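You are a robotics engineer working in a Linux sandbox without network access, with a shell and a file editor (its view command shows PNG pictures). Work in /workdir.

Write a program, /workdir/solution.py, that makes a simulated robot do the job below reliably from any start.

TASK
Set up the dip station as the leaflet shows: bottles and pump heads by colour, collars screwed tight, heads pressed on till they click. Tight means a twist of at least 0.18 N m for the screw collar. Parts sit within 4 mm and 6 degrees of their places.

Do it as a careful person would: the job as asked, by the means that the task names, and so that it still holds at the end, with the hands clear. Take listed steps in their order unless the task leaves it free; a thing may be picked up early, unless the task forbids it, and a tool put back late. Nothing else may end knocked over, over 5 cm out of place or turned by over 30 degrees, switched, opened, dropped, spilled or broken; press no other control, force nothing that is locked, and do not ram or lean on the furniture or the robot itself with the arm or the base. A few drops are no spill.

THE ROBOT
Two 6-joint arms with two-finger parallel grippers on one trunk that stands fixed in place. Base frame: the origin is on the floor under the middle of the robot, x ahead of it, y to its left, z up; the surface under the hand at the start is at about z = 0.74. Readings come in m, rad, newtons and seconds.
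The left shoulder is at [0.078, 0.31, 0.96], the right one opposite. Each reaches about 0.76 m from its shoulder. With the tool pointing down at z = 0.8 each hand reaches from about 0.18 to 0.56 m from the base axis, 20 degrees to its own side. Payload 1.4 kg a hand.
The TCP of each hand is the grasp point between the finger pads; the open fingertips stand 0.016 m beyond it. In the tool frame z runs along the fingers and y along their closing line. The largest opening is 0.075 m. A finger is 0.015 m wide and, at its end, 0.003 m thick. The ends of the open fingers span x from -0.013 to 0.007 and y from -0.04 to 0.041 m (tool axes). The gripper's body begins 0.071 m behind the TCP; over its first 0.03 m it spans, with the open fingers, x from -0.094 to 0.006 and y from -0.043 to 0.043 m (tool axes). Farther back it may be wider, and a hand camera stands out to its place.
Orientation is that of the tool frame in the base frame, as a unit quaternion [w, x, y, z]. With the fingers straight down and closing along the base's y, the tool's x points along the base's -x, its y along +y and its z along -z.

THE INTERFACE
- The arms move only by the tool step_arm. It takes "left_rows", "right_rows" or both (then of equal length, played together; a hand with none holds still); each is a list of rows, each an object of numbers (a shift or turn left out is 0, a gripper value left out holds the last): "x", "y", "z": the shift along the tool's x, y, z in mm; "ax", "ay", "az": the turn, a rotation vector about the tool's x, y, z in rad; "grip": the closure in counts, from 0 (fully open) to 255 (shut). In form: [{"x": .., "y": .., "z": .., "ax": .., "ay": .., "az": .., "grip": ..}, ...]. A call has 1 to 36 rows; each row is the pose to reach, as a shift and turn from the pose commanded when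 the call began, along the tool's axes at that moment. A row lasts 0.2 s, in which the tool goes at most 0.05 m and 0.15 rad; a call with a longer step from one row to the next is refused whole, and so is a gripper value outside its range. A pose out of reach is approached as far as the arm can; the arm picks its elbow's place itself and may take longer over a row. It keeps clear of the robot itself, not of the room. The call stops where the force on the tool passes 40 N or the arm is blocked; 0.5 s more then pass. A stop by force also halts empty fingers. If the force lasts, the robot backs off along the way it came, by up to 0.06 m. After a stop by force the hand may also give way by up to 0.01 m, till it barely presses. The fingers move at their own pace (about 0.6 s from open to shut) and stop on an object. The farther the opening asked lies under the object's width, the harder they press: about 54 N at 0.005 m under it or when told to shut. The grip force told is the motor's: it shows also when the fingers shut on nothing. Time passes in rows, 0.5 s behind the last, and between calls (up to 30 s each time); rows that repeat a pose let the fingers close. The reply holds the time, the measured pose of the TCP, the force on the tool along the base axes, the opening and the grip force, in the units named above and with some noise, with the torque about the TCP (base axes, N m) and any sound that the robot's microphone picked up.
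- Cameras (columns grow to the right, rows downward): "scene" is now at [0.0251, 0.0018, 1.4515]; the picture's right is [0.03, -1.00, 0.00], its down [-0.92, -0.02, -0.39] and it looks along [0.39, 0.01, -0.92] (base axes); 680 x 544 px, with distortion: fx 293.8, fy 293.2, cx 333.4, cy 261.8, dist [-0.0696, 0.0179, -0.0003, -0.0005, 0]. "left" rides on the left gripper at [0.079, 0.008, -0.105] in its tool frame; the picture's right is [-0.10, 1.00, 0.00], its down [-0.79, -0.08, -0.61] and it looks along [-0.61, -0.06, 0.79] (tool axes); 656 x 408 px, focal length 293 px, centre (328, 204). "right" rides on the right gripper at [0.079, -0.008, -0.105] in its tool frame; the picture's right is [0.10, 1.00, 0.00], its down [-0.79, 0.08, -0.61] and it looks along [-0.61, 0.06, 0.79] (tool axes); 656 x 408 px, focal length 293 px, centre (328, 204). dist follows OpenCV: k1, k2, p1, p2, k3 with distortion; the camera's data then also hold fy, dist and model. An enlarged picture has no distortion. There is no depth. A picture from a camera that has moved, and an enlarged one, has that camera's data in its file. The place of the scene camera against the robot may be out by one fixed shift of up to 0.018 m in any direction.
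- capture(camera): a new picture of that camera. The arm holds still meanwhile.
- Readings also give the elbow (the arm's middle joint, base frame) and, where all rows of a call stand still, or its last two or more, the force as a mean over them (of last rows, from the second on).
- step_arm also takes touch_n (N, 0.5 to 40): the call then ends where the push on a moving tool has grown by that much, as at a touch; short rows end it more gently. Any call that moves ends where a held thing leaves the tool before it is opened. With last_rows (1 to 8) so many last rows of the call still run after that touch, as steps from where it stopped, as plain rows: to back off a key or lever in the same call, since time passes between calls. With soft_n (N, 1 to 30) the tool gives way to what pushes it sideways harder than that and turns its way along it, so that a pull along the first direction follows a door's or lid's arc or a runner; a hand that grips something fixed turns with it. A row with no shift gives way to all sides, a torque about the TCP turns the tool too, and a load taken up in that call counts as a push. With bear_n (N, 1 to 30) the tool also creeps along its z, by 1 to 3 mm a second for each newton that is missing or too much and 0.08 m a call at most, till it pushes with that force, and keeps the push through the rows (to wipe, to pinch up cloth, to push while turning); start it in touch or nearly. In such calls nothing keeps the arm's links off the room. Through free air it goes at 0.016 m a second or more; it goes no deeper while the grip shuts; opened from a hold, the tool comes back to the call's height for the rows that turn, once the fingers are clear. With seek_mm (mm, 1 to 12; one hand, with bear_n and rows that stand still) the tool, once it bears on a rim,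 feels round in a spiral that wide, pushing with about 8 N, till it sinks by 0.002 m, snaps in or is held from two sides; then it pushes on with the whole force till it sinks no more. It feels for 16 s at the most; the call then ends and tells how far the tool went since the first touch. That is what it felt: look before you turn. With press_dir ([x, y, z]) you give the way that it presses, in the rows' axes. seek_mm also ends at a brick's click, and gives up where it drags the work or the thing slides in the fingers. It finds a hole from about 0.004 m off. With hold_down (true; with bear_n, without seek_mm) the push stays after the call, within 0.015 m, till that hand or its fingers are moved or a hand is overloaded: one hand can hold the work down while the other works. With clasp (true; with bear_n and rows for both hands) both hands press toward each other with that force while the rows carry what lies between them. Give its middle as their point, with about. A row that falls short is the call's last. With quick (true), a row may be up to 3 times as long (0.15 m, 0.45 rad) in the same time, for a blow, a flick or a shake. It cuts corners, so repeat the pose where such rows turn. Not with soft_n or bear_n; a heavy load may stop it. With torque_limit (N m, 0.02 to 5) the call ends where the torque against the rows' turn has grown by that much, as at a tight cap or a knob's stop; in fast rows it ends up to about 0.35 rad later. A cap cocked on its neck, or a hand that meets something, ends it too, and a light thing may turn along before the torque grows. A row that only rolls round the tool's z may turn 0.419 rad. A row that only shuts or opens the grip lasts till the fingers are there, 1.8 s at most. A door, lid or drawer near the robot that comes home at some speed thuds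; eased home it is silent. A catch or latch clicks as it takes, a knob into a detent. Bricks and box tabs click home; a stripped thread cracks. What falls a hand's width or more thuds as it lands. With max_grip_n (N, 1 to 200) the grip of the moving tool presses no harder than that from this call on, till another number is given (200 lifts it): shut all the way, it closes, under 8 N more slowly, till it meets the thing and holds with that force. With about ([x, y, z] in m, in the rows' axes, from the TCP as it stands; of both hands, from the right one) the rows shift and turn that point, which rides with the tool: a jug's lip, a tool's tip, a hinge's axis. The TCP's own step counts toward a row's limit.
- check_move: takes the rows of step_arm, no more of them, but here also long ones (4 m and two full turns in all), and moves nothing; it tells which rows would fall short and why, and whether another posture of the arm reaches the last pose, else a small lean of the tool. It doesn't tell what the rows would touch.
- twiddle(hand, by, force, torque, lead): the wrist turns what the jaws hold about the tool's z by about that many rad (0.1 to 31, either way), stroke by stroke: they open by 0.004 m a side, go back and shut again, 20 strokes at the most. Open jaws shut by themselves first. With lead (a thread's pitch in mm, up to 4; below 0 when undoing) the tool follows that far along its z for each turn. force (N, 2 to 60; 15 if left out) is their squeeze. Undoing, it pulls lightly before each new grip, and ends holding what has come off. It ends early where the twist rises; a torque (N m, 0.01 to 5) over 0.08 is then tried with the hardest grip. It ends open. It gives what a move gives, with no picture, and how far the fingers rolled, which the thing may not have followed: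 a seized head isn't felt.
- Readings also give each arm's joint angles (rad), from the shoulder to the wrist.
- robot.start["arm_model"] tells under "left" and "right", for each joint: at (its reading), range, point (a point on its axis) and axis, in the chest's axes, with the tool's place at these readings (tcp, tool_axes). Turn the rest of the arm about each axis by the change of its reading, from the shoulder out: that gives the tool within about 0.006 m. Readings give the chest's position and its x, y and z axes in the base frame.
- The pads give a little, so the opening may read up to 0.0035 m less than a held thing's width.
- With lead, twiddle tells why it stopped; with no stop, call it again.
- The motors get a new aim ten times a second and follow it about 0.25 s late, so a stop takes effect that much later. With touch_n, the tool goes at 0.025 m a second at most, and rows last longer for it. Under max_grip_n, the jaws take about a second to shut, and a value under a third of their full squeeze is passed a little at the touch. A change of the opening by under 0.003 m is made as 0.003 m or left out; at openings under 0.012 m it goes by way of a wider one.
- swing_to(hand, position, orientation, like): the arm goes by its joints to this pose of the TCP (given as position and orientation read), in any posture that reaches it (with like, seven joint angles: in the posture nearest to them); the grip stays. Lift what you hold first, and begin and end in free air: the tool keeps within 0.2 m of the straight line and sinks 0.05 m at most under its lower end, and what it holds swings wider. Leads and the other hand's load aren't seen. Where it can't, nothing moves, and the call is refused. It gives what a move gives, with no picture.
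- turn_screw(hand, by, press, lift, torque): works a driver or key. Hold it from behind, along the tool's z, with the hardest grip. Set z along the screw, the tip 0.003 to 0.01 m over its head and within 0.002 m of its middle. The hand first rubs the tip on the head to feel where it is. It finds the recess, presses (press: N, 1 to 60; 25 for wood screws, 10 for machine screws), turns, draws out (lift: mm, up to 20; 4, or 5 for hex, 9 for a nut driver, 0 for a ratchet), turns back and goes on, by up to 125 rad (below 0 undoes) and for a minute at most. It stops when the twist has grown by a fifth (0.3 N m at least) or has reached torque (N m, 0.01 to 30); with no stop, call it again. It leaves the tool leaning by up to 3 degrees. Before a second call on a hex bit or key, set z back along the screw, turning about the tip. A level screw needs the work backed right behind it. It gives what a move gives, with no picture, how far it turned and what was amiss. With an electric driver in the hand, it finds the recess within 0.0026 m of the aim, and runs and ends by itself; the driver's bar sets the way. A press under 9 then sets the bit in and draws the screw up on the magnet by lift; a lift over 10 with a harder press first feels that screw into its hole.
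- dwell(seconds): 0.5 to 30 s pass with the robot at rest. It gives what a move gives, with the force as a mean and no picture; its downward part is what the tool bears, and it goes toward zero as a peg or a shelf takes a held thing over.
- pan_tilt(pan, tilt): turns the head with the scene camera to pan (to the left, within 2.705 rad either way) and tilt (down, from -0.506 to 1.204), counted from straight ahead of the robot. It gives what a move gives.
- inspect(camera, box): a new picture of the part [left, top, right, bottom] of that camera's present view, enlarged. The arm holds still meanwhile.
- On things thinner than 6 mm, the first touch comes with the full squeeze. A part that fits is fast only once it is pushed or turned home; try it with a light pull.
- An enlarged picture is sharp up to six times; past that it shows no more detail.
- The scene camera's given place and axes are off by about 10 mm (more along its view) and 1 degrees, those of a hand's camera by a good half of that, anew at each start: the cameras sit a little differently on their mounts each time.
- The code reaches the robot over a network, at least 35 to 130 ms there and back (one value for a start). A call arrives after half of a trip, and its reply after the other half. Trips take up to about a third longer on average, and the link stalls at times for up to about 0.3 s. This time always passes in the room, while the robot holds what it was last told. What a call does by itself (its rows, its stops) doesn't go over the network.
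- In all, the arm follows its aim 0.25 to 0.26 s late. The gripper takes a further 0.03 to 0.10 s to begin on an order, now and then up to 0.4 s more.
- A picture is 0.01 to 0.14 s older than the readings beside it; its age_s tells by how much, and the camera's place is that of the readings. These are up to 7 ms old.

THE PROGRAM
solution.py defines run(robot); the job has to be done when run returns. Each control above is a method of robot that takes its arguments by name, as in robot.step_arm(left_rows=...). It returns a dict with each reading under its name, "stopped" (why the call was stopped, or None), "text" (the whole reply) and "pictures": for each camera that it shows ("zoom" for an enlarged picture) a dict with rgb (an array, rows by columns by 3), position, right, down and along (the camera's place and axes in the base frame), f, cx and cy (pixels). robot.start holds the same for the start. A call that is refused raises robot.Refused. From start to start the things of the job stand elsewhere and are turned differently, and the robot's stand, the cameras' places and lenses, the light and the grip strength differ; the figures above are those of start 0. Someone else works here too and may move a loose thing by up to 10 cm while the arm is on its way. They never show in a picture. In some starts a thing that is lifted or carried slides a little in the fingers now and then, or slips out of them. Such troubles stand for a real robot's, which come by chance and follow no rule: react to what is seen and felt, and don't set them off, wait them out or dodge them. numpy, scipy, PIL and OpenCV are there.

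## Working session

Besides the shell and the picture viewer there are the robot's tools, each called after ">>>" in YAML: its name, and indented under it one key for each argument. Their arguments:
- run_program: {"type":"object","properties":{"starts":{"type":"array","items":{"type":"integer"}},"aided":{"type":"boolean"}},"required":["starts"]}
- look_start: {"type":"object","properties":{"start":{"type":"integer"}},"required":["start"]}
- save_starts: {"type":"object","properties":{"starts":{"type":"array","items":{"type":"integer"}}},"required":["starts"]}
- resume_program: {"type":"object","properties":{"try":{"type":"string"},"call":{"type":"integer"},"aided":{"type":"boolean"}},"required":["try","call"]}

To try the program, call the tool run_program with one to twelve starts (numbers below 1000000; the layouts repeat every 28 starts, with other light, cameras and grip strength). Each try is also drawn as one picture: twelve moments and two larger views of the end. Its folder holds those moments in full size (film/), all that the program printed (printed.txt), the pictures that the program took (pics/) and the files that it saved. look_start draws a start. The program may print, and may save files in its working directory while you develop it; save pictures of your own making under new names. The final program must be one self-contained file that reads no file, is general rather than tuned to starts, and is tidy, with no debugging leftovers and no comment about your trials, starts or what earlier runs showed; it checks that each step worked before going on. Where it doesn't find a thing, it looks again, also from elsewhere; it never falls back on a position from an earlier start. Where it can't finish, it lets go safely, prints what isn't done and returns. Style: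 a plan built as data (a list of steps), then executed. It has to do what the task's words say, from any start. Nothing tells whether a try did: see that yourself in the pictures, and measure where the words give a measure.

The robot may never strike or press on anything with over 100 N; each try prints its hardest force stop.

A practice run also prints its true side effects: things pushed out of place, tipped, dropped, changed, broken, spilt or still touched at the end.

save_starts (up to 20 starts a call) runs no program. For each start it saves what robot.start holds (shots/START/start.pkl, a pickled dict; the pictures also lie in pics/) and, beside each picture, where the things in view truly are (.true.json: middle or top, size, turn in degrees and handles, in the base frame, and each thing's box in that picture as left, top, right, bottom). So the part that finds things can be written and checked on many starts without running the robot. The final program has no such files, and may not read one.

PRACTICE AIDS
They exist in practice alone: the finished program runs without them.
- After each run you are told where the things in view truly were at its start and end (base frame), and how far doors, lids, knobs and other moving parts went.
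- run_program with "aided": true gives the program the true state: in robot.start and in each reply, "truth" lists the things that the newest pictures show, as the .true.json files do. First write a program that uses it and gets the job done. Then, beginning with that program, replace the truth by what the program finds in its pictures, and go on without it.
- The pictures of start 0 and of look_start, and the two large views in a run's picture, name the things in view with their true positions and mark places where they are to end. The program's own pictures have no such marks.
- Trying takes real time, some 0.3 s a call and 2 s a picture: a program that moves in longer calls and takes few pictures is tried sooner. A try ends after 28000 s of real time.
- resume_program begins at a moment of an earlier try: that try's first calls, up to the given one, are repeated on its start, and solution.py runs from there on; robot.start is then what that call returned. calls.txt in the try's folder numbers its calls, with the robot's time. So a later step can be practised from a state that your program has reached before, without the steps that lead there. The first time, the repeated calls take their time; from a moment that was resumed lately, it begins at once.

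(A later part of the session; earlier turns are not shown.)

```bash
cd /workdir && cat src/f_scene.py; cat src/a_math.py
```

```text
# ---------------------------------------------------------------- the scene

TABLE, FAR = 0.74, 0.7
SHAPE_ERROR = spread(0.15, 0.1)

Sighting = namedtuple('Sighting', 'change certainty share count weakest match ground shown present missing')


class Thing(Frame):
    """A part: trust tells how well its place is known, haunts where it may sit other than on the table."""

    def __init__(self, kind, solids, colour=None):
        super().__init__(f'{colour} {kind}' if colour else kind, solids)
        self.kind, self.colour, self.trust, self.seated, self.haunts = KINDS[kind], colour, LOST, False, []
        self.skin, self.pinches, self.vain_searches = skin(solids, 9 * MM), PINCHES.get(kind), 0

    @property
    def points(self):
        return apply(self.world, self.skin)

    @property
    def loose(self):
        """Whether it lies about, free to be moved. A tall thing off the table is in a pocket or a hole."""
        return len(self.kind.headings) > 0 and not self.seated and not self.parent and \
            (self.kind.height < 50 * MM or self.points[:, 2].min() < TABLE + 3 * MM)

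    def doubt(self, shift, rise, tilt, spin):
        """A spread in mm and degrees; a round thing's turn about its own axis can't be seen, and is left alone."""
        root, axis = spread((shift, shift, rise), (tilt, tilt, spin)), self.world[:3, 2]
        if self.kind.period < 30:
            root[3:] -= np.outer(axis, axis) @ root[3:]
        root[:3] += np.cross(root[3:].T, axis * [1, 1, 0] * -self.skin[:, 2].max() / 2).T
        return root

    def on_table(self, shift, spin):
        return self.doubt(shift, 0.1, 0.03, spin) if tilt_of(self.world) < DEG else self.doubt(shift, 0.7, 1.5, spin)

    def in_grip(self, shift, swing):
        """A spread in tool axes: between the pads a thing may slide, swing about their line and, if round, spin."""
        lever = self.local[:3, 3] - self.kind.point
        spin = self.local[:3, 2] * (self.kind.period == 360) * 3 * swing * DEG
        root = np.c_[spread((shift, .3, shift), (.4, swing, .4)), np.r_[0, 0, 0, spin]]
        root[:3] += np.cross(root[3:].T, lever).T
        return root

    def resting(self, side):
        """Its pose on a level top at the origin, with this side down."""
        axes = Rotation.align_vectors([-UP], [unit(np.array(side, float))])[0].as_matrix()
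        corners = np.vstack([solid.points for solid in self.solids]) @ axes.T
        return pose(np.r_[-axes[:2, 2] * self.skin[:, 2].max() / 2, -corners[:, 2].min()], axes)

    def toppled(self, place):
        """Where it comes to rest on the table when it is let go in this pose."""
        spins = [upright((0, 0, 0), yaw * DEG) for yaw in range(0, 360, self.kind.period)]
        rests = [rest @ spin for rest in map(self.resting, [-UP, *self.kind.sides]) for spin in spins]
        rest = max(rests, key=lambda rest: round(rest[2, :3] @ place[2, :3], 6))
        rest = upright((0, 0, TABLE), yaw_of(place[:3, :3] @ rest[:3, :3].T)) @ rest
        return shifted(rest, (apply(place, self.skin) - apply(rest, self.skin)).mean(0) * [1, 1, 0])

    def rests(self, fallen=False):
        """The ways it may stand on the table, or lie if it may have fallen, as finely turned as its length asks."""
        if not len(self.kind.headings):
            return [upright((0, 0, 0), yaw * DEG) for yaw in range(-20, 21, 5)]
        rests = []
        for side in [-UP, *self.kind.sides * fallen]:
            rest, period = self.resting(side), self.kind.period if abs(side[2]) == 1 else 360
            step = max(10 * MM / norm(apply(rest, self.skin)[:, :2]).max() / DEG, 5)
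            rests += [upright((0, 0, 0), yaw * DEG) @ rest for yaw in np.linspace(0, period, int(period / step) + 1, endpoint=False)]
        return rests

    def sits(self, seat):
        """Whether it is believed to be home in a seat."""
        miss = difference(self.world @ pose(UP * self.kind.height), seat @ pose(UP * self.kind.height))
        askew = abs(wrap(yaw_of(inverse(seat) @ self.world), self.kind.period * DEG)) * (self.kind.period > 30)
        return norm(miss[:2]) < 3.5 * MM and abs(miss[2]) < 2.5 * MM and max(tilt_of(self.world), askew) < 4 * DEG


class Scene:
    """What is known of the things and the arms, and how pictures add to it."""

    def __init__(self, robot):
        self.belief, self.hands = Belief(), []
        self.hands += [Hand(robot, side, self.belief, self.hands) for side in ('left', 'right')]
        self.table = Frame('table', [box((200, 1000 * FAR), (-500, 500), (-20, 0), 'table', mute=True),
                                     box((-500, 1500), (-1000, 1000), (-200, -.1), 'any', mute=True)], pose(UP * TABLE))
        self.station, self.rack = Thing('station', station_solids(['any'] * 3)), Thing('rack', RACK)
        self.pan = Thing('pan', PAN)
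        self.bottles = {colour: Thing('bottle', bottle_solids(colour), colour) for colour in COLOURS}
        self.heads = {colour: Thing('head', head_solids(colour), colour) for colour in COLOURS}
        self.pumps, self.collars = [Thing('pump', PUMP) for _ in range(3)], [Thing('collar', COLLAR) for _ in range(3)]
        self.things = [self.station, self.rack, *self.bottles.values(), self.pan, *self.collars, *self.heads.values(),
                       *self.pumps]
        self.label_votes, self.surveyed = np.zeros((3, 3)), False

    def known(self, *but):
        return [thing for thing in self.things if thing.trust and thing not in but]

    def place(self, thing, place, doubt):
        """Sets what is believed of a thing's place anew."""
        thing.parent, thing.local, thing.trust = None, place, max(thing.trust, SEEN)
        self.belief.loosen(thing, doubt, keep=0)

    def pick_up(self, hand, thing, grasp):
        """Takes a thing as held in a grasp: the pads have centred it, and squared it to their faces."""
        thing.hand_to(hand.frame)
        hand.held, thing.seated = thing, False
        middle = thing.local @ grasp @ pose(thing.kind.point)
        middle = nudged(middle, np.r_[0, -middle[1, 3], 0, np.cross(middle[:3, 1], [0, 1, 0])])
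        thing.local = middle @ inverse(grasp @ pose(thing.kind.point))
        self.belief.loosen(thing, thing.in_grip(2, 1), keep=0)
        self.belief.loosen(hand.frame, 2 * hand.SLACK)

    def calibrate_camera(self, hand):
        """Finds how the camera sits on the gripper, and its tint, from the fingers at three openings."""
        pictures = []
        for opening in (25 * MM, 50 * MM, FULL_OPENING):
            hand.still(3, opening)
            pictures.append(hand.picture())
        seen = pictures[-1]
        inner = cv2.erode(seen.covered(seen.gripper[1:]), np.ones((41, 41))) > 0
        hand.tint[:] = (np.median(shade(seen.rgb[inner]), 0) - UP * FINGER_BRIGHTNESS) * [1, 1, .5]
        fingers = [finger for picture in pictures for finger in picture.gripper[1:]]
        fit = Fit(pictures, [], fingers, [hand.camera], spread(7, .45))
        if fit.support()[0] < 0.4:
            fit.undo()
            raise Trouble(f"the {hand.side} camera doesn't show its fingers as expected")

    def sight(self, pictures, wanted, chief=None):
        """What the pictures tell, by the wanted things' edges, of all that is believed. Changes nothing."""
        cameras = [picture.frame.parent for picture in pictures]
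        hands = [hand for hand in self.hands if hand.frame in cameras or hand.held in wanted]
        rows = np.vstack([self.belief.rows(hand.dependence()) for hand in hands] + [
            self.belief.rows({thing: np.kron(np.eye(2), thing.parent.world[:3, :3] if thing.parent else np.eye(3))})
            for thing in wanted[::-1]])
        shared = rows @ self.belief.covariance
        root = np.linalg.cholesky(shared @ rows.T + np.kron(np.eye(len(rows) // 6), SHAPE_ERROR ** 2))
        frames = [self.table] + self.known() + [part for hand in self.hands if hand.frame not in cameras
                                                for part in (hand.frame, *hand.fingers)]
        fit = Fit(pictures, frames, wanted, [hand.frame for hand in hands] + wanted[::-1], root)
        colours = max(paint_match(picture, frames, wanted[0]) for picture in pictures)
        fit.undo()
        gain = np.linalg.solve(root, shared).T
        shares = {thing: fit.support(thing)[0] for thing in wanted if list(fit.owner).count(thing) > 15}
        return Sighting(gain @ fit.state, gain @ (np.eye(len(root)) - fit.covariance) @ gain.T, *fit.support(chief),
                        fit.weakest(), *colours, [t for t in shares if shares[t] > 0.55], [t for t in shares if shares[t] < 0.35])

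    def accept(self, sighting):
        self.belief.covariance -= sighting.certainty
        for thing in self.known():
            thing.local = nudged(thing.local, sighting.change[self.belief.blocks[thing]])
        for hand in self.hands:
            hand.correct(sighting.change)

    def look(self, hand, focus=None, zoom=None):
        """Takes a picture, enlarged round a point if one is given, and sharpens by it all but the focus."""
        pictures = [hand.picture(zoom)]
        landmarks = [thing for thing in self.known(focus) if any(p.shows(apply(thing.world, thing.skin)) for p in pictures)]
        if landmarks:
            sighting = self.sight(pictures, landmarks)
            if sighting.share > 0.45 and sighting.count > 50:
                self.accept(sighting)
                for thing in sighting.present:
                    thing.trust = SURE
                for thing in sighting.missing:
                    if (thing.loose or thing is self.rack and not self.surveyed) and zoom is None:
                        self.find_again(pictures[0], thing)
        return pictures

    def confirm(self, pictures, thing, wider, *beside):
        """True if a thing shows about where it is believed to be, or within a wider spread; its place is then sharpened.
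        What is held is also looked for lower down, as it may have slid."""
        believed, covariance = thing.local, self.belief.covariance.copy()
        trials = [(0.12, believed, covariance, self.sight(pictures, [thing, *beside], thing))]
        self.belief.covariance = covariance.copy()
        self.belief.loosen(thing, wider)
        above = thing.points[:, 2].max() - apply(thing.parent.world, thing.kind.point)[2] if thing.parent else 0
        for slide in np.arange(0, np.clip(above, 0.001, 0.04), 0.008):
            if slide and max(trial[3].share * trial[3].match for trial in trials) > 0.5:
                break
            thing.local = shifted(believed, -slide * (thing.parent.world[2, :3] if thing.parent else UP))
            trials.append((0, thing.local, self.belief.covariance, self.sight(pictures, [thing, *beside], thing)))
        _, thing.local, self.belief.covariance, sighting = max(trials, key=lambda t: t[0] + t[3].share + t[3].weakest + t[3].match)
        good = sighting.share > 0.45 and sighting.count >= 12 and sighting.match > 0.6
        if good:
            self.accept(sighting)
            thing.trust = SURE
        else:
            thing.local, self.belief.covariance = believed, covariance
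        return good

    def find_again(self, picture, thing):
        """Searches round the place of a thing that doesn't show there. Not found, it keeps that place with less trust."""
        before, trust = thing.world, thing.trust
        if tilt_of(before) > 5 * DEG or not self.find(picture, thing, before[:2, 3], (0.12, 0.12)):
            thing.local = before
            self.place(thing, before, thing.on_table(1.5, 1.5))
            thing.trust = trust - 1

    def find(self, picture, thing, centre=(0.47, 0), span=(0.24, 0.54)):
        """Searches a picture for a thing that stands on the table. Far out, the leaflet could pass for a colourless one."""
        thing.trust, before, trials = LOST, thing.local, []
        for place in scan(picture, thing.solids, thing.rests(), self.known(), np.r_[centre, TABLE], span):
            thing.local = place
            doubt = thing.on_table(9, 8)
            self.place(thing, place, doubt)
            sighting = self.sight([picture], [thing])
            there = apply(nudged(place, sighting.change[self.belief.blocks[thing]]), thing.skin)
            share, ground, shown = (0.7, 0.8, 0.8) if thing is self.pan else (0.55, 0.5, 0.55)
            good = sighting.share > share and sighting.weakest > 0.35 and sighting.count >= 15 and sighting.match > 0.7 and \
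                sighting.ground > ground and sighting.shown > shown and gaps(self.known(thing), there).min() > -3 * MM and \
                (thing.colour is not None or there[:, 0].max() < FAR)
            trials.append((good * sighting.share * sighting.match * np.sqrt(sighting.shown), place, doubt, sighting))
        merit, place, doubt, sighting = max(trials, key=lambda trial: trial[0], default=(0,) * 4)
        if merit:
            self.place(thing, place, doubt)
            self.accept(sighting)
        else:
            thing.local, thing.trust = before, LOST
        return bool(merit)

    def trace(self, hand, zoom=None):
        picture, = self.look(hand, zoom=zoom)
        return Trace(picture, [self.table] + self.known())

    def spots(self, traces, thing):
        """Where, on the table or on other things, the traces agree best on a lost thing's paint."""
        cell, spots = 6 * MM, []
        grid = np.moveaxis(np.mgrid[0.2:FAR + 0.03:cell, -0.55:0.55:cell, TABLE + cell / 2:TABLE + 0.19:cell], 0, -1)
        gap = gaps([self.table] + self.known(), grid.reshape(-1, 3), 0.03).reshape(grid.shape[:3])
        votes = sum(trace.evidence(grid, thing.solids[0].paint) for trace in traces)
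        votes = gaussian_filter(np.maximum(votes, -1) * (gap > 0) * (gap < 0.03), 1)
        votes[(grid[..., 0] > FAR - 0.02) & (thing is self.pan)] = 0
        votes[grid[..., 2] > TABLE + 0.06] *= 0.5
        while votes.max() > 0.3 and len(spots) < 8:
            spots.append(grid.reshape(-1, 3)[votes.argmax()])
            votes[norm(grid - spots[-1]) < 0.05] = 0
        return spots

    def in_pan(self, thing):
        """The poses in which a thing may lie in the pan."""
        places = [shifted(rest, np.array([0, y, 4]) * MM) for rest in thing.rests(True) for y in range(-90, 91, 20)]
        return [self.pan.world @ place for place in places if np.all(np.abs(apply(place, thing.skin))[:, :2] < (26 * MM, 115 * MM))]

    def identify(self, traces, thing, places):
        """Fits a thing to close pictures from each of these poses on, and takes the best if it is good."""
        pictures, frames, before, trials = [trace.picture for trace in traces], [self.table] + self.known(), thing.local, []
        points, normals, paints = surface(thing.solids)
        for place in places:
            thing.local = place
            root = block_diag(*[spread(.5, .08)] * len(pictures), thing.doubt(4, 3, 7, 7) + SHAPE_ERROR)
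            fit = Fit(pictures, frames + [thing], [thing], [picture.frame for picture in pictures] + [thing], root)
            (share, count), there = fit.support(), apply(thing.world, points)
            if share > 0.5 and count > 50 and fit.weakest() > 0.3 and gaps(frames, there).min() < 5 * MM and \
                    max(paint_match(picture, frames, thing)[0] for picture in pictures) > 0.7:
                colour = np.mean([trace.evidence(there, paints, normals @ thing.world[:3, :3].T) for trace in traces])
                if count * (share + colour - 0.5) > 43:
                    trials.append((count * (1.4 - 0.4 / share) * (2 + colour), thing.local))
                    DEV.setdefault('trials', {})[trials[-1][0]] = share, count, colour
            fit.undo()
        thing.local = before
        if trials:
            place = max(trials, key=lambda trial: trial[0])[1]
            lies = norm(apply(thing.toppled(place), points) - apply(place, points)).max() < 4.5 * MM
            thing.local, thing.trust = thing.toppled(place) if lies else place, SURE
            self.place(thing, thing.local, thing.on_table(2, 2) if lies else thing.doubt(2, 1.5, 2, 2))
            say('IDENTIFIED', thing.name, len(trials), 'of', len(places), '%.2f %d c%.2f' % DEV['trials'][max(t[0] for t in trials)], lies, 'tilt %.0f' % (tilt_of(thing.world) / DEG), rel(thing)[:3], truth_of(thing))
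            for k, p in enumerate(pictures): p.frame.parent = Frame('ab'[k]); snap(p)
        return bool(trials)

    def recognise(self, traces, thing, spots):
        """Looks for a thing in close pictures: where it was or may have dropped in, at spots of its paint, and in the pan."""
        shows = lambda point: all(trace.picture.shows(point[None], 20) for trace in traces)
        places = [place for place in (thing.world, *thing.haunts) if shows(apply(place, UP * thing.kind.height))]
        for spot in [spot for spot in spots if shows(spot)][:2]:
            places += guess_poses(traces, thing.solids, thing.rests(True), [self.table] + self.known(), spot)
        return self.identify(traces, thing, places) or self.pan.seated and not thing.colour and \
            self.identify(traces, thing, [place for place in self.in_pan(thing) if shows(place[:3, 3])])

    def take_stock(self, hand):
        """Takes a picture and searches it for all that hasn't been found yet. The pumps are expected in the rack."""
        picture, = self.look(hand)
        for thing in self.things:
            if not thing.trust and (thing is self.station or self.station.trust) and thing not in self.pumps:
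                self.find(picture, thing)
        self.read_labels(picture)
        for pump, slot in zip(self.pumps, self.slots() if self.rack.trust else ()):
            if not pump.trust:
                self.place(pump, slot, spread((2, 2, .5), (.5, .5, 0)))

    def slots(self):
        return [self.rack.world @ pose(np.array([0, y, RACK_TOP - FLANGE]) * MM) for y in RACK_Y]

    def read_labels(self, picture):
        """Adds up how well each pocket's label suits each colour."""
        if not self.station.trust:
            return
        eye, frames = picture.frame.position, [self.station] + self.known(self.station) + picture.gripper
        for votes, y in zip(self.label_votes, POCKET_Y):
            points = apply(self.station.world, np.array([(-30.7, y + dy, z) for dy in range(-22, 23, 4) for z in (28, 40)]) * MM)
            pixels, depth = picture.project(points)
            shows = (cast(frames, eye, unit(points - eye))[0] > norm(points - eye) - 2 * MM) & picture.inside(pixels) & (depth > 0)
            shades = shade(sample(picture.rgb, pixels)) - picture.tint
            votes += [likeness(shades, PAINTS.index(colour)) @ shows for colour in COLOURS]

    def labels(self):
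        """The colours of the pockets from left to right, or None while they aren't clear."""
        order = max(permutations(range(3)), key=lambda order: self.label_votes[range(3), order].sum())
        votes = self.label_votes[range(3), order]
        return [COLOURS[k] for k in order] if np.all(votes > 5 + 0.6 * self.label_votes.sum(1)) else None
from collections import namedtuple
from copy import copy
from itertools import permutations, product

import cv2
import numpy as np
from scipy.linalg import block_diag
from scipy.ndimage import distance_transform_edt, gaussian_filter
from scipy.spatial import ConvexHull
from scipy.spatial.transform import Rotation

MM = 1e-3
DEG = np.pi / 180
UP = np.array([0., 0., 1.])


# ---------------------------------------------------------------- poses

def turn(vector):
    return Rotation.from_rotvec(np.asarray(vector, float)).as_matrix()


def turn_vector(matrix):
    return Rotation.from_matrix(matrix).as_rotvec()


def pose(position=(0, 0, 0), axes=None):
    out = np.eye(4)
    out[:3, 3] = position
    if axes is not None:
        out[:3, :3] = axes
    return out


def upright(position, yaw=0.):
    return pose(position, turn(UP * yaw))


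def inverse(p):
    return pose(-p[:3, :3].T @ p[:3, 3], p[:3, :3].T)


def apply(p, points):
    return np.asarray(points) @ p[:3, :3].T + p[:3, 3]


def nudged(p, change):
    """A pose shifted by change[:3] and turned about its own origin by change[3:] (outer axes)."""
    return pose(p[:3, 3] + change[:3], turn(change[3:]) @ p[:3, :3])


def shifted(p, shift):
    return pose(p[:3, 3] + shift, p[:3, :3])


def difference(a, b):
    """The change that nudges b into a."""
    return np.r_[a[:3, 3] - b[:3, 3], turn_vector(a[:3, :3] @ b[:3, :3].T)]


def tool_axes(heading, lean):
    """Fingers pointing down, leaning out by `lean` toward `heading`, closing along a level line."""
    return turn(UP * heading) @ turn([0, -lean, 0]) @ np.diag([-1., 1., -1.])


def yaw_of(p):
    return np.arctan2(p[1, 0] - p[0, 1], p[0, 0] + p[1, 1])


def tilt_of(p):
    return np.arccos(np.clip(p[2, 2], -1, 1))


def wrap(angle, period=2 * np.pi):
    return (angle + period / 2) % period - period / 2


def norm(v):
    return np.linalg.norm(v, axis=-1)


def unit(v):
    return v / np.maximum(norm(v), 1e-12)[..., None]
```

```bash
cd /workdir && cat tools/build.py tools/hooks.py tools/dry.py tools/offline.py tools/exp_drops.py tools/lg.sh tools/sum.sh; cat /tmp/p.py; cat /tmp/sp.py
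```

```text
import sys,glob,argparse
p=argparse.ArgumentParser();p.add_argument('--final',action='store_true');p.add_argument('--resume');p.add_argument('--last',type=int,default=999);p.add_argument('--exp');p.add_argument('--out',default='/workdir/solution.py')
a=p.parse_args()
s=''.join(open(f).read() for f in sorted(glob.glob('/workdir/src/*.py')))
if not a.final:
    s+=open('/workdir/tools/hooks.py').read()+f'\nRESUME={("/workdir/"+a.resume) if a.resume else None!r}\nLAST={a.last}\n'
    if a.exp:s+=open(a.exp).read()
compile(s,'solution.py','exec');open(a.out,'w').write(s);print(len(s.split('\n')),'lines')


# ================================================================ development hooks
import pickle, time, sys, traceback, os
np.set_printoptions(precision=1, suppress=True, linewidth=200)
U = np.r_[[MM] * 3, [DEG] * 3]
DEV = dict(calls=0, clock=0, truth=[], log=[], job=None, quiet=False)
_G = globals(); Kind.__new__.__defaults__ = (None,) * len(Kind._fields)
class _P(pickle.Pickler):
    def persistent_id(s, o):
        if o is DEV.get('robot'): return 'robot'
        if isinstance(o, type) and _G.get(o.__name__) is o and o.__module__ == Job.__module__: return o.__name__
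class _U(pickle.Unpickler):
    def persistent_load(s, n): return DEV.get('robot') if n == 'robot' else _G[n]
def say(*a):
    if 'robot' in DEV:
        with open('log.txt', 'a') as f: print(f"[{DEV['calls']} {DEV['clock']:.0f}s]", *a, file=f)
    else: print(*a)
def checkpoint(job, step):
    with open(f"ck_{DEV['calls']:04d}.pkl", 'wb') as f: _P(f).dump((job, step))
_call = Hand.call
def _logged(self, name, aims=(), **a):
    DEV['calls'] += 1
    r = _call(self, name, aims, **a)
    DEV['clock'] = r.get('clock', DEV['clock']); DEV['reply'] = r
    if r.get('truth'): DEV['truth'] = r['truth']
    extra = [l for l in r['text'].split('\n') if not l.startswith(('left', 'right', 'chest', 'clock', 'head', 'truth')) and name != 'capture']
    extra = [e[:200] for e in extra if e != r['stopped'] and 'stopped' not in e and 'times; it has' not in e]
    if r.get('stopped') or extra: say('   robot:', self.side, (r['stopped'] or '').replace('the force on the tool changed by as much as was asked', 'TOUCH').split('; the commanded pose now')[0][:230], extra or '')
    DEV['log'].append(dict(call=DEV['calls'], name=name, side=self.side, args={k: v for k, v in a.items() if 'rows' not in k}, pose=self.pose, angles=self.angles, aim=self.aim,
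                           force=self.force, torque=self.torque, opening=self.opening, clock=DEV['clock']))
    return r
Hand.call = _logged
_play = Hand.play
def _play2(self, *a, **k):
    r = _play(self, *a, **k); DEV['log'][-1]['aim'] = self.aim; return r
Hand.play = _play2
def draw(pic, frames, wanted=None, s=2, g=.8):
    im = cv2.resize((255 * (pic.raw / 255.) ** g).astype(np.uint8), None, fx=s, fy=s, interpolation=cv2.INTER_CUBIC)
    e = outline(pic, frames, wanted or frames, spacing=5)
    if e:
        o, w = edge_candidates(pic, e, 3); ok = np.max((w > .15) * (np.abs(o) < 1.3), 1)
        for p, k in zip(e['pixels'], ok):
            cv2.circle(im, tuple(((p + .5) * s * 16 - 8).astype(int)), 16, (0, 255, 255) if k else (255, 0, 255), -1, cv2.LINE_AA, 4)
    return np.ascontiguousarray(im[::-1, ::-1, ::-1])
def snap(pic, tag=''):
    sc = DEV['job'].scene
    cv2.imwrite(f"ov_{DEV['calls']:04d}_{pic.frame.parent.name[0]}{tag}.jpg", draw(pic, [sc.table] + sc.known(), sc.known()))
def rel(thing):
    sc = DEV['job'].scene
    return difference(inverse(sc.station.world) @ thing.world, np.eye(4)) / U
def truth_of(thing):
    key = thing.name.split()[-1]; sc = DEV['job'].scene; best = None
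    mid = apply(inverse(sc.station.world) @ thing.world, (thing.skin.min(0) + thing.skin.max(0)) / 2) + [.608, 0, .74]
    for t in DEV['truth']:
        if t['name'].split()[-1] == key and (thing.colour or '') in t['name']:
            d = mid - t['centre']
            if best is None or norm(d) < norm(best[0]): best = d, t
    if not best: return ''
    return f"err {best[0] / MM} yaw {wrap(rel(thing)[5] - best[1]['yaw'] - 90, thing.kind.period):.1f} tilt {best[1].get('tilt')}"
def dev_collar(job, hand, collar):
    job.other(hand).picture(); y = rel(collar)[1] * MM
    return [(t['yaw'], t['tilt']) for t in DEV['truth'] if abs(t['centre'][1] - y) < .02 and abs(t['centre'][0] - .608) < .02]
_find = Scene.find
def _find2(self, picture, thing, *a, **k):
    t = time.process_time(); r = _find(self, picture, thing, *a, **k)
    if r: say('  found', thing.name, '%.2f %d w%.2f m%.2f g%.2f s%.2f' % DEV['accepted'][2:8], rel(thing), truth_of(thing), f'{time.process_time() - t:.1f}s')
    return r
Scene.find = _find2
_fit = Scene.sight
def _fit2(self, *a):
    f = _fit(self, *a); DEV['fit'] = f; DEV.setdefault('fits', []).append(f); return f
Scene.sight = _fit2
_look = Scene.look
def _look2(self, hand, focus=None, zoom=None):
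    before = hand.pose; DEV['fits'] = []; t = time.process_time()
    r = _look(self, hand, focus, zoom)
    for f in DEV['fits'][:1]: say('  look', hand.side, 'zoom' if zoom is not None else '', '%.2f %d' % f[2:4], difference(hand.pose, before) / U, [m.name for m in f.missing] or '', f'{time.process_time() - t:.1f}s')
    if not focus: snap(r[0])
    return r
Scene.look = _look2
_accept = Scene.accept
def _accept2(self, s): DEV['accepted'] = s; _accept(self, s)
Scene.accept = _accept2
_confirm = Scene.confirm
def _confirm2(self, pictures, thing, *a, **k):
    before = thing.world; DEV['fits'] = []; r = _confirm(self, pictures, thing, *a, **k); A, B, *C = DEV['fits']; B = ([c for c in C if c is DEV['accepted']] + [B])[0]
    say('  confirm', thing.name, r, '%.2f %d w%.2f m%.2f' % A[2:6], 'WIDE %.2f %d w%.2f m%.2f' % B[2:6] if DEV['accepted'] is B else '', 'moved', difference(thing.world, before) / U, truth_of(thing))
    for p in pictures: snap(p)
    return r
Scene.confirm = _confirm2
_attempt = Job.attempt
class _Stop(BaseException): pass
def _attempt2(self, step):
    texts = [s.text for stage in self.plan() for s in stage]; k = texts.index(step.text)
    if step.text in DEV['done']: return True
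    say('STEP', k, step.text); checkpoint(self, list(DEV['done']))
    if k >= LAST and k < len(texts) - 1: raise _Stop
    def action(*a):
        try: step.action(*a)
        except Trouble as e: say('TROUBLE', e); raise
        except ValueError: say(traceback.format_exc()); raise
    ok = _attempt(self, Step(step.text, action, step.arguments))
    if ok: DEV['done'].append(step.text)
    return ok
Job.attempt = _attempt2
def run(robot):
    DEV['robot'] = robot; DEV['reply'] = robot.start; DEV['truth'] = robot.start.get('truth', []); DEV['done'] = []
    if RESUME:
        job, DEV['done'] = _U(open(RESUME, 'rb')).load(); DEV['calls'] = int(RESUME[-8:-4])
        for h in job.hands: h.drift = getattr(h, 'drift', np.zeros(6))
        for h in job.hands: h.read(robot.start)
        refresh(job)
    else: job = Job(robot)
    DEV['job'] = job
    try:
        if 'prepare' in _G: prepare(job)
        if 'experiment' in _G and RESUME: experiment(job)
        else:
            try:
                left = job.execute(job.plan()); checkpoint(job, DEV['done'])
                say('LEFT', [s.text for s in left]); print('left:', len(left))
            except _Stop: pass
            if 'experiment' in _G: experiment(job)
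    except Exception as e: say(traceback.format_exc()); print('EXC', repr(e)); checkpoint(job, DEV['done'])
    say('END')
    pickle.dump(DEV['log'], open('log.pkl', 'wb'))
def refresh(job):
    sc = job.scene; job.planner.failed = getattr(job.planner, 'failed', [])
    for t in sc.collars: t.solids = COLLAR
    for c, t in sc.heads.items(): t.solids = head_solids(c)
    if sc.pan.seated: sc.pan.solids = OPEN_PAN
    for t in sc.things: k = t.name.split()[-1]; t.kind = KINDS[k]; t.pinches = PINCHES.get(k); t.vain_searches = 0
    sc.surveyed = job.order is not None; sc.table.solids[0] = box((200, 1000 * FAR), (-500, 500), (-20, 0), 'table', mute=True)
"""kinematic dry run: ideal robot, no vision"""
exec(open('/workdir/tools/offline.py').read())
class Fake:
    def __init__(s,job):s.job=job;s.t=0;s.calls=0;s.turn={};s.verbose=False
def _dry_play(self,aims,opening=None,**o):
    F=DEV['fake'];F.t+=.2*len(aims)+.6;F.calls+=1;stopped=None;text=''
    P=self.linkage.reach(np.array([self.aim,*aims]))[0]
    if 'torque_limit' in o:
        F.turn[0]=F.turn.get(0,0)+1
        if F.turn[0]%8==0:stopped='the torque grew'
    self.torque=np.array([0,0,.7 if sys._getframe(2).f_code.co_name=='twist_home' else 0])
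    self.aim=aims[-1];self.readings=self.angles=np.clip(self.angles,self.aim-FRICTION-BACKLASH,self.aim+FRICTION+BACKLASH)
    self.frame.local=nudged(self.linkage.true_poses(self.angles[None],self.calibration)[0],self.slack)
    if 'touch_n' in o and self.held:self.frame.local=raised(self.pose,3*MM);self.aim=self.readings=self.angles=self.postures([nudged(self.pose,-self.slack)])[0]
    if opening is not None:
        if opening==0:
            t=min(F.job.scene.known(),key=lambda t:norm(apply(t.world,UP*t.kind.height)-self.pose[:3,3]));opening=t.kind.width
        self.opening=opening
        for finger,side in zip(self.fingers,(1,-1)):finger.local=pose([0,side*opening/2,0])
    return dict(stopped=stopped,text='click')
def dry(job):
    DEV['fake']=Fake(job);DEV['job']=job
    Hand.play=_dry_play;Scene.look=lambda s,*a,**k:[None];Scene.confirm=lambda s,p,t,*a,**k:setattr(t,'trust',SURE) or True;globals()['dev_collar']=lambda *a:0
    Hand.press=lambda s,*a:dict(stopped=None,text='click')
    globals()['checkpoint']=lambda *a:None
    globals()['say']=lambda *a:print(*a) if a[0].startswith(('HOP','ARC','TROUBLE')) else None
    return DEV['fake']
_dry0=dry
def dry(job):
    F=_dry0(job);globals()['paint_match']=lambda *a:(1,1,1)
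    globals()['say']=lambda *a:print(*a) if a[0].startswith(('HOP','ARC','TROUBLE','RESCUE','RELEASE','Traceback')) else None
    return F
import subprocess,sys
subprocess.run(['python','/workdir/tools/build.py','--out','/tmp/sol_off.py'],stdout=subprocess.DEVNULL)
exec(compile(open('/tmp/sol_off.py').read(),'/tmp/sol_off.py','exec'))
import json,glob
def load(path):
    job,step=_U(open(path,'rb')).load();DEV['job']=job;DEV['done']=step if isinstance(step,list) else []
    for t in job.scene.things:
        t.kind=KINDS[t.name.split()[-1]]
        if not hasattr(t,'trust'):t.trust=SURE;t.haunts=[]
    refresh(job)
    for h in job.hands:h.drift=getattr(h,'drift',np.zeros(6))
    return job
def pics_of(run):
    """call number -> (side, data)"""
    log=pickle.load(open(run+'/log.pkl','rb'));log=[l for l in log if l['name'] in('capture','inspect')]
    files=[f for f in sorted(glob.glob(run+'/pics/*.json'),key=lambda f:int(f.split('/')[-1].split('_')[0])) if '/000_' not in f and 'true' not in f]
    files=files[-len(log):]
    return {l['call']:(l,f) for l,f in zip(log,files)}
def picture_of(job,entry):
    l,f=entry;d=json.load(open(f));d['rgb']=cv2.imread(f[:-4]+'png')[...,::-1]
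    hand=job.hands[l['side']=='right']
    hand.locate(camera_pose(d)@inverse(hand.told_mount));hand.opening=l['opening']
    for finger,side in zip(hand.fingers,(1,-1)):finger.local=pose([0,side*hand.opening/2,0])
    return hand,Picture(d,hand.camera,[hand.frame]+[Frame('finger',f.solids,f.local,hand.frame) for f in hand.fingers],hand.tint)

def prepare(job):
    rng = np.random.default_rng(int(abs(job.hands[0].pose[0, 3]) * 1e7) % 100000 + DEV['calls']); dropped = set(); travel = Job.travel
    def travel2(self, hand, goal, opening=None):
        thing = hand.held
        if thing is None or sys._getframe(1).f_code.co_name != 'fetch' or id(thing) in dropped: return travel(self, hand, goal, opening)
        dropped.add(id(thing))
        if rng.random() > CHANCE.get(thing.name.split()[-1], 0): return travel(self, hand, goal, opening)
        path = list(self.planner.route(hand, goal, 0.018)); k = max(1, int(rng.uniform(.05, 1) * len(path)))
        hand.follow(path[:k], rest=0)
        more = path[k:k + 3] or [path[-1]] * 2; tilt = rng.uniform(-.1, .1)
        say('DROP', thing.name, k, len(path), thing.position / MM)
        hand.follow([p @ pose(axes=turn([0, tilt * (i + 1) / len(more), 0])) for i, p in enumerate(more)], opening=hand.opening + 12 * MM)
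        hand.still(3, 0.)
        travel(self, hand, goal, opening)
    Job.travel = travel2
    if QUICK: Job.put_collar = Job.hang_collar
CHANCE = dict(pan=.25, bottle=.2, pump=.45, collar=.25, head=.3); QUICK = True
#!/bin/bash
# key lines of a log
grep "DROP\|STEP\|TRACK\|IDENT\|RESCUE\|RELEASE\|HOP\|TROUBLE\|Error\|LEFT\|not in\|thud\|left the tool\|40 N\|blocked\|crack\|False\|Traceback" $1/log.txt | cut -c1-${W:-170}
#!/bin/bash
for d in "$@"; do echo "== $d $(tail -1 $d/log.txt)"; grep -A0 "TROUBLE\|Error\|LEFT\|not in\|thud\|left the tool\|40 N\|blocked\|crack" $d/log.txt | cut -c1-${W:-170} | head -${N:-25}; done
exec(open('/workdir/tools/offline.py').read())
for run in sys.argv[1:]:
    ck=sorted(f for f in os.listdir(run) if f.startswith('ck_'))[3]
    job=load(run+'/'+ck);sc=job.scene;P=job.planner;t=sc.pan;kind=t.kind
    goal=Place(sc.station.world@pose(np.array([RECESS_X,0,PLATE_TOP])*MM),26*MM)
    leans=np.arange(0,81,10)
    print(run,t.position/MM,yaw_of(t.world)/DEG,'cal',sc.hands[0].calibration[:6]/DEG,sc.hands[1].calibration[:6]/DEG)
    for nm,pl in (('start',Place(t.world,P.way_out(t))),('goal',goal)):
        for h in sc.hands:
            rows=[]
            for hd in kind.headings:
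                g=np.array([grasp_of(kind,hd*DEG,l*DEG) for l in leans])
                free=P.fitting(t,g,kind.width);fw=(pl.pose@g)[:,2,0]<.1
                rows.append(P.ease(h,t,pl,g,kind.width,free*fw))
            print('  ',nm,h.side,' | '.join(' '.join('%2d'%(100*v) for v in r) for r in rows))
exec(open('/workdir/tools/offline.py').read())
def replay(run,ck,upto):
    job=load(f'{run}/ck_{ck:04d}.pkl');sc=job.scene;P=pics_of(run)
    groups=[];
    for c in sorted(P):
        if ck<c<=upto:
            hand,pic=picture_of(job,P[c])
            lm=[t for t in sc.known() if pic.shows(t.points)]
            if lm:
                s=sc.sight([pic],lm)
                if s.share>.45 and s.count>50: sc.accept(s)
            groups.append((c,P[c][0]['name'],Trace(pic,[sc.table]+sc.known())))
    return job,groups
def peaks(sc,traces,thing):
    cell, spots = 6 * MM, []
    grid = np.moveaxis(np.mgrid[0.2:FAR + 0.03:cell, -0.55:0.55:cell, TABLE + cell / 2:TABLE + 0.19:cell], 0, -1)
    gap = gaps([sc.table] + sc.known(), grid.reshape(-1, 3), 0.03).reshape(grid.shape[:3])
    votes = sum(trace.evidence(grid, thing.solids[0].paint) for trace in traces)
    votes = gaussian_filter(np.maximum(votes, -1) * (gap > 0) * (gap < 0.03), 1)
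    votes[(grid[..., 0] > FAR - 0.02) & (thing.colour is None)] = 0
    while votes.max() > 0.25 and len(spots) < 25:
        spots.append((grid.reshape(-1, 3)[votes.argmax()],votes.max()))
        votes[norm(grid - spots[-1][0]) < 0.05] = 0
    return spots
if __name__=='__main__':
  for run,ck,ups in (('runs/047_start33',380,(386,394,456)),('runs/047_start32',224,(232,238,264)),('runs/047_start28',377,(385,393))):
    job,G=replay(run,ck,max(ups));sc=job.scene
    thing=[p for p in sc.pumps if not p.trust or p.trust<2][0]
    for up in ups:
        print(run,up,[g[0] for g in G if g[0]<=up][-4:],' '.join('(%d %d %d)%.1f'%(*(p/MM),v) for p,v in peaks(sc,[g[2] for g in G if g[0]<=up],thing)))
```

```bash
cd /workdir && for d in runs/046_* runs/047_* runs/048_*; do echo "$d: $(awk '/STEP 3/{f=1} /STEP 4/{f=0} f' $d/log.txt | grep -c 'not in') notin; $(awk '/STEP 3/{f=1} /STEP 4/{f=0} f' $d/log.txt | grep HOP | awk '{printf "%s-%s-%s ", $5,$7,$8}') | $(awk '/STEP 3/{f=1} /STEP 4/{f=0} f' $d/log.txt | grep 'not in' | head -3 | sed 's/.*not in//' | tr -s ' ' | tr '\n' ' ')"; done | cut -c1-250
```

```text
runs/046_start1: 2 notin; left-30-True  |  [ 6. -3.7 9. -0.6 -0.9 0. ]  [-0.4 -4.2 4.5 -2.3 0.7 -0.1] 
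runs/046_start10: 0 notin; right-40-True  | 
runs/046_start11: 0 notin; right-40-True  | 
runs/046_start12: 0 notin; left-40-True left-40-True  | 
runs/046_start13: 2 notin; right-30-True right-30-True  |  [ 5.9 3.1 9.1 0.3 -1.2 -0.1]  [-0.1 3.7 4. 2.3 0.9 -0.1] 
runs/046_start4: 1 notin; left-30-True  |  [0.7 6.1 4.7 2.2 1. 0.1] 
runs/046_start6: 0 notin; right-30-True  | 
runs/046_start7: 0 notin; right-40-True  | 
runs/046_start8: 0 notin; left-30-True  | 
runs/046_start9: 0 notin; left-40-True  | 
runs/047_start28: 1 notin; right-30-True right-30-True  |  [-0.7 -3.5 1.2 0.2 0.5 -0. ] 
runs/047_start29: 0 notin; left-30-True left-30-True  | 
runs/047_start30: 0 notin; left-30-True  | 
runs/047_start31: 0 notin; left-30-True left-30-True  | 
runs/047_start32: 0 notin; left-30-True left-30-True  | 
runs/047_start33: 0 notin; left-30-True right-30-True  | 
runs/047_start34: 1 notin; right-30-True  |  [-0.4 5.5 4.5 2.4 0.1 -0.5] 
runs/047_start35: 0 notin; left-30-True  | 
runs/048_start36: 0 notin; left-30-True left-30-True  | 
runs/048_start37: 14 notin; left-0-False left-10-False right-50-True right-40-True right-40-True right-50-True  |  [-0.2 6.2 5.9 1.2 -0.2 0.4]  [-0.2 5.3 5.3 1.9 0.1 0.3]  [ 0. 4.4 5.1 1.4 -0.2 0.2] 
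runs/048_start38: 0 notin; right-40-True right-30-True  | 
runs/048_start39: 0 notin; right-40-True  | 
runs/048_start40: 2 notin; left-40-True left-40-True left-40-True  |  [-0.6 4.8 5.8 2.3 -3.4 0.5]  [-1. -6.1 5.5 -2. 0.6 -0.2] 
runs/048_start41: 1 notin; right-30-True  |  [-0.7 5.9 1. -0.8 -0.9 -0.8] 
runs/048_start56: 2 notin; right-30-True right-30-True  |  [-0.1 3.9 3.5 1.3 0.6 -0.2]  [-0.1 3.7 4.1 1.2 -0. -0. ] 
runs/048_start58: 0 notin; left-30-True  | 
runs/048_start59: 3 notin; left-30-True  |  [ 3.9 0.1 6.4 0. -4.5 1.2]  [-1.3 -5.6 3.7 -2.5 -0.6 0.2]  [-0.4 -6.7 4.3 -1.8 -1.9 0.8] 
runs/048_start61: 0 notin; left-30-True left-30-True  | 
```

```bash
cd /workdir && python /tmp/p.py runs/048_start37 runs/048_start36 runs/047_start28
```

```text
runs/048_start37 [354.1 169.  740. ] 37.831106083511344 cal [ 0.5  0.3 -0.3 -1.8  0.4 -0.7] [ 0.1  0.2 -0.3 -4.9 -0.6  0.2]
   start left  0  0  0  0  0  0  0  0  0 | 95 95 94 91 88 65  0  0  0
   start right  0  0  0  0  0  0  0  0  0 |  0  0  0  0  0  0  0  0  0
   goal left  0  0  0  0  0  0  0  0  0 |  0  0  0  0  0  0  0  0  0
   goal right  0  0  0  0  6  6  0  0  0 |  0  0  0  0  0  0  0  0  0
runs/048_start36 [421.6 204.9 740. ] 6.017473296448449 cal [-0.4  0.7  0.3  1.   0.7 -3.4] [-0.6  0.2  0.1 -1.3 -0.1 -0.1]
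   start left 76 41  7  0  0  0  0  0  0 | 92 90 87 85 82 79  0  0  0
   start right  0  0  0  0  0 48  0  0  0 |  0  0  0  0  0  0  0  0  0
   goal left  0  0  0  0  0  0  0  0  0 |  0  0  0  7  6  6  0  0  0
   goal right  0  0  0  0  6  6  0  0  0 |  0  0  0  0  0  0  0  0  0
runs/047_start28 [389.1 167.2 739.9] 30.18208870675794 cal [ 1.2  0.4 -0.2  0.7  1.1  0.2] [ 0.8 -0.3  0.2  4.9  0.1 -2.4]
   start left  0  0  0  0  0  0  0  0  0 | 94 94 93 90 86 83  0  0  0
   start right  0  0  0 25 56 58  0  0  0 |  0  0  0  0  0  0  0  0  0
   goal left  0  0  0  0  0  0  0  0  0 |  0  0  0  7  0  0  0  0  0
   goal right  0  0  0  7  7  6  0  0  0 |  0  0  0  0  0  0  0  0  0
```

```bash
cd /workdir && for s in "4 7" "7 10"; do set -- $s; echo "== steps $1..$2"; for d in runs/046_* runs/047_* runs/048_*; do awk -v a=$1 -v b=$2 '/STEP/{k=$4; f=(k>=a && k<b)} f && /HOP/{h=$5" "$6" "$7" "$8" "$9} f && /not in/{print FILENAME, h, $0} f && /SEATED/{n++} END{}' $d/log.txt; done | tr -s ' ' | cut -c6-150; cat runs/04[678]_*/log.txt | grep -c "SEATED.*$([ $1 = 4 ] && echo bottle || echo pump)"; done
```

```text
== steps 4..7
046_start11/log.txt bottle right lean 70 True [98 147s] not in [ 4.5 2.1 1.1 -0. -0.5 0.1]
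046_start9/log.txt bottle right lean 70 True [225 363s] not in [ 4.9 0.7 2. 0.1 -0.9 -0.4]
048_start41/log.txt bottle left lean 70 True [182 303s] not in [ 4.8 -1.3 1.7 0.1 -1.2 0.3]
84
== steps 7..10
77
```

```bash
cd /workdir && for d in runs/046_start4 runs/046_start13 runs/046_start10 runs/048_start59; do echo == $d; awk '/STEP 3/{f=1} /STEP 4/{f=0} f' $d/log.txt | grep -v " look " | tr -s ' ' | cut -c1-175 | awk '/line up/{g=1} g' | head -22; done
```

```text
== runs/046_start4
[49 73s] line up [ 2.5 0.8 16.5 -0. -0.8 -0.1]
[56 83s] confirm pan True 0.68 319 w0.17 m1.00 moved [-0. -0.4 0. -0. 0.4 0.1] err [-0.6 -6.7 -1.6] yaw 0.0 tilt 1
[56 83s] line up [-2.8 -1.5 -1.6 0.3 1.3 -0. ]
[60 88s] confirm pan True 0.68 317 w0.16 m1.00 moved [ 0.2 -0.3 0.3 0. -0.3 0.1] err [ 0.3 -6.6 -1. ] yaw 0.0 tilt 1
[60 88s] line up [ 1.4 0.5 -1. 0.2 0.2 0. ]
[63 91s] confirm pan True 0.66 304 w0.12 m1.00 moved [ 0.1 -0.3 0.1 0. -0.1 0. ] err [-0.1 -7.2 -0.6] yaw -0.2 tilt 0
[63 91s] line up [ 0. -3.2 0.4 -0.2 -0.4 -0.2]
[67 99s] robot: left stopped in row 3 (left hand): TOUCH 
[67 99s] lowered [ 0.6 -0.7 9.4 -0.4 -0.1 -0.2] [-3.5 2.2 -0.4]
[68 101s] robot: left stopped in row 5 (left hand): TOUCH 
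[68 101s] lowered [-0.4 0.9 5. 0.1 0.2 -0. ] [ 1.5 -1.9 2.8]
[69 118s] robot: left ['the left tool went since the first touch: [0.0005, -0.0007, -0.0001]']
[70 119s] robot: left stopped in row 2 (left hand): TOUCH 
[70 119s] lowered [-3.5 -4.2 2.9 -2.2 1.7 -0.3] [-5.3 1.7 -1. ]
[72 119s] confirm pan True 0.53 245 w0.51 m1.00 WIDE 0.79 363 w0.71 m1.00 moved [ 0.3 7.6 0.4 4.6 -0.7 0. ] err [-0.3 -1.4 -0.2] yaw 0.1 tilt 3
[72 119s] not in [0.7 6.1 4.7 2.2 1. 0.1]
[75 122s] confirm pan True 0.79 370 w0.65 m1.00 moved [-0.3 0.6 0. 0.1 -0.1 -0.1] err [ 0. -1.4 -0.7] yaw 0.0 tilt 4
[75 122s] line up [0. 7.2 5.3 2.6 1.2 0. ]
[82 132s] confirm pan True 0.81 376 w0.61 m1.00 moved [ 0. 0.2 0.3 -0. 0. -0. ] err [-0.5 -0.2 -0.7] yaw 0.4 tilt 1
[82 132s] line up [ 1.5 -1.1 -0.8 0.1 0.2 -0.6]
[86 137s] confirm pan True 0.82 383 w0.64 m1.00 moved [ 0. 0.2 0.2 -0. 0. -0. ] err [-0.4 0.1 -0.3] yaw -0.3 tilt 1
[86 137s] line up [ 1.7 -0.9 -0.3 0.1 -0.1 -0.4]
== runs/046_start13
[62 134s] line up [ 2.8 -7.4 19.5 -0.5 -0.4 -1.4]
[69 145s] confirm pan True 0.84 343 w0.53 m1.00 moved [ 0.2 0.8 0.2 0.1 -0.5 -0. ] err [-0.5 -0.6 -0.7] yaw -0.1 tilt 0
[69 145s] line up [ 1. -0. -1.7 -0.2 -0.3 -0. ]
[70 148s] robot: right stopped in row 5 (right hand): TOUCH 
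[70 148s] lowered [ 3.3 1.5 8.3 0.1 -0.7 -0.1] [-3.5 -2.8 -1. ]
[71 150s] robot: right stopped in row 3 (right hand): TOUCH 
[71 150s] lowered [ 4.6 1.4 8.1 0.2 -0.9 -0.2] [-4.7 -1.4 -1.7]
[73 150s] confirm pan True 0.72 290 w0.32 m1.00 moved [ 0.1 0.3 0.1 0.1 -0.2 0. ] err [ 0.3 -0.7 0.1] yaw -0.1 tilt 1
[73 150s] not in [ 5.9 3.1 9.1 0.3 -1.2 -0.1]
[76 153s] confirm pan True 0.78 305 w0.29 m1.00 moved [ 0. 0. 0. -0.1 -0.1 -0. ] err [ 0.5 -0. -0.4] yaw -0.1 tilt 1
[76 153s] line up [ 6.1 3.8 7.6 0.3 -1.2 -0.1]
[83 163s] confirm pan True 0.78 314 w0.33 m0.99 moved [ 0. 0. 0.1 -0. -0. -0. ] err [-0.2 -0.6 -0.1] yaw 0.4 tilt 0
[83 163s] line up [ 3.3 0.1 -0.1 -0. -0.2 -0.5]
[89 172s] confirm pan True 0.75 307 w0.44 m1.00 WIDE 0.82 331 w0.60 m1.00 moved [ 0.1 0.2 0. 1.1 -0.1 0. ] err [ 0.4 -0.5 -0.6] yaw 0.3 tilt 1
[89 172s] line up [ 2. 1.5 2.4 1.1 -0.8 0.3]
[92 176s] confirm pan True 0.83 342 w0.61 m1.00 moved [ 0. 0.1 -0. -0. -0.1 -0. ] err [ 0.4 -0.3 -0.2] yaw 0.2 tilt 1
[92 176s] line up [-0.2 1.3 0.8 -0.3 -0.1 0.2]
[93 180s] robot: right stopped in row 6 (right hand): TOUCH 
[93 180s] lowered [-1.2 3.4 4.8 0.3 0.2 0.1] [-4.6 -1.4 -0.5]
[94 181s] robot: right stopped in row 2 (right hand): TOUCH 
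[94 181s] lowered [-1.3 3.9 4.6 0.4 0.3 0.1] [-3.9 -1.5 -0.3]
[96 181s] confirm pan True 0.75 289 w0.31 m1.00 WIDE 0.80 304 w0.53 m1.00 moved [-0.1 -0.6 -0.7 1.8 0.6 -0.1] err [-0.3 -1.5 -1. ] yaw -0.1 tilt 2
== runs/046_start10
[46 74s] line up [-3.8 -0.2 10.1 0.7 1. -0.9]
[49 78s] confirm pan True 0.80 397 w0.77 m1.00 moved [ 0.5 0.1 0.3 -0. -0.2 0. ] err [-0.3 0.7 0.1] yaw 0.1 tilt 0
[49 78s] line up [-0.5 -0.1 1.1 0.3 -0.3 0.2]
[50 82s] lowered [-0.1 0.6 1.2 0.2 -0. -0.2] [ 0. -1.4 3.2]
[52 82s] confirm pan True 0.77 308 w0.79 m1.00 moved [ 0.1 -0.1 0.1 -0. 0.3 0. ] err [-1.2 -0.6 -0.6] yaw -0.2 tilt 1
[57 89s] confirm pan True 0.80 268 w0.73 m1.00 moved [ 0.5 0.2 0. 0. -1.1 0.2] err [ 0.4 -0.3 0.1] yaw -0.1 tilt 0
[57 89s] SEATED pan [-0.6 -0.3 0. 0. -1.1 -0. ]
== runs/048_start59
[47 74s] line up [ 1. 4.5 14.1 0.7 -1. -0.1]
[50 77s] confirm pan True 0.85 426 w0.78 m1.00 moved [-0. -1.4 0. -0. -0.1 0.1] err [-0.3 0.3 0.3] yaw -0.2 tilt 1
[50 77s] line up [-2.7 -4.5 0.3 -0.1 0.5 -0.2]
[53 81s] confirm pan True 0.83 422 w0.71 m1.00 moved [ 0.1 0.1 0.1 -0.1 -0. 0.1] err [-0.6 0.3 -1. ] yaw 0.0 tilt 0
[53 81s] line up [ 1.2 0.3 -1. -0.1 0.1 -0. ]
[54 84s] robot: left stopped in row 4 (left hand): TOUCH 
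[54 84s] lowered [ 0.9 0.7 8.5 -0.2 -0.1 0. ] [-4. 0.9 -0.1]
[55 86s] robot: left stopped in row 3 (left hand): TOUCH 
[55 86s] lowered [ 0.5 1. 8. -0.2 -0. -0. ] [ 3.3 -2.2 3.8]
[56 104s] robot: left ['the left tool went since the first touch: [-0.0006, 0.0002, -0.0021]']
[57 105s] robot: left stopped in row 2 (left hand): TOUCH 
[57 105s] lowered [ 2.1 -0.3 6. -0. -4.4 1.1] [ 2. -0.6 4.6]
[59 105s] confirm pan True 0.81 413 w0.70 m1.00 moved [ 0. -0. 0.2 -0.2 -0. 0. ] err [-0.9 0.2 -0.6] yaw 0.2 tilt 5
[59 105s] not in [ 3.9 0.1 6.4 0. -4.5 1.2]
[62 108s] confirm pan True 0.76 387 w0.68 m1.00 moved [-0.1 0.1 0.2 -0.1 -0. -0. ] err [ 0.3 0.7 -0.8] yaw 0.2 tilt 4
[62 108s] line up [ 4.1 -0.4 2.2 -0. -4.6 1.2]
[69 119s] confirm pan True 0.83 416 w0.81 m1.00 moved [-0. -0. 0.2 -0.1 0. 0. ] err [-0.5 0.1 -0.4] yaw -0.3 tilt 1
[69 119s] line up [ 1.3 -2.9 4.5 -0.4 -0.4 -0.3]
[72 122s] confirm pan True 0.78 397 w0.68 m1.00 moved [-0.1 0.1 0.1 -0.1 0.1 0. ] err [-0.8 0.5 -0.9] yaw 0.1 tilt 1
[72 122s] line up [-0.1 -0.4 -0.9 0.1 0.4 0. ]
[73 126s] robot: left stopped in row 5 (left hand): TOUCH 
[73 126s] lowered [ 2. -1.4 9.6 -0.3 -0.4 0. ] [-4.6 1.5 -0.1]
```

```bash
cd /workdir && cat runs/04[0-8]_*/log.txt | grep "robot:" | sed 's/^\[[^]]*\] *robot: [a-z]* //; s/[0-9.-]\+/N/g; s/left\|right/S/g' | cut -c1-260 | sort | uniq -c | sort -rn | head -30
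```

```text
    874 stopped in row N (S hand): TOUCH 
    640  ['stops so far: N, the hardest at N N']
    129  ['stops so far: N']
     76  ['heard: snap']
     52 stopped in row N (S hand): the torque grew by the amount asked; the commanded pose is now the measured one 
     49 stopped in row N (S hand): the force on the tool passed its limit at N N (the readings are from after the stop); the commanded pose is now the measured one ['stops so far: N, the hardest at N N']
     36 stopped in row N (S hand): TOUCH ['stops so far: N, the hardest at N N']
     26  ['heard: thud']
     22 stopped in row N (S hand): the held thing S the tool; the commanded pose is now the measured one 
     13  ['the S tool went since the first touch: [N, N, N]']
     11 stopped in row N (S hand): the arm was blocked (hand on something outside); the commanded pose is now the measured one ['stops so far: N, the hardest at N N']
     11 stopped in row N (S hand): TOUCH ['stops so far: N']
      7  ['heard: thud, thud']
      5 stopped in row N (S hand): the force on the tool passed its limit at N N (the readings are from after the stop); the commanded pose is now the measured one ['the S tool went since the first touch: [N, N, N]', 'stops so far: N, the hardest at N N']
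      4 stopped in row N (S hand): it sank and bears again, or is held from two sides; the commanded pose is now the measured one ['the S tool went since the first touch: [N, N, N]']
      3 stopped in row N (S hand): the held thing S the tool; the commanded pose is now the measured one ['stops so far: N, the hardest at N N']
      3  ['heard: snap', 'stops so far: N']
      2 stopped in row N (S hand): the arm was blocked (hand on something outside); the commanded pose is now the measured one ['stops so far: N']
      2  ['heard: thud', 'stops so far: N, the hardest at N N']
      1 stopped in row N (S hand): the held thing S the tool; the commanded pose is now the measured one ['heard: thud']
      1 stopped in row N (S hand): it sank and bears again, or is held from two sides; the commanded pose is now the measured one ['the S tool went since the first touch: [N, N, N]', 'stops so far: N, the hardest at N N']
      1  ['the S tool went since the first touch: [N, N, N]', 'stops so far: N, the hardest at N N']
```

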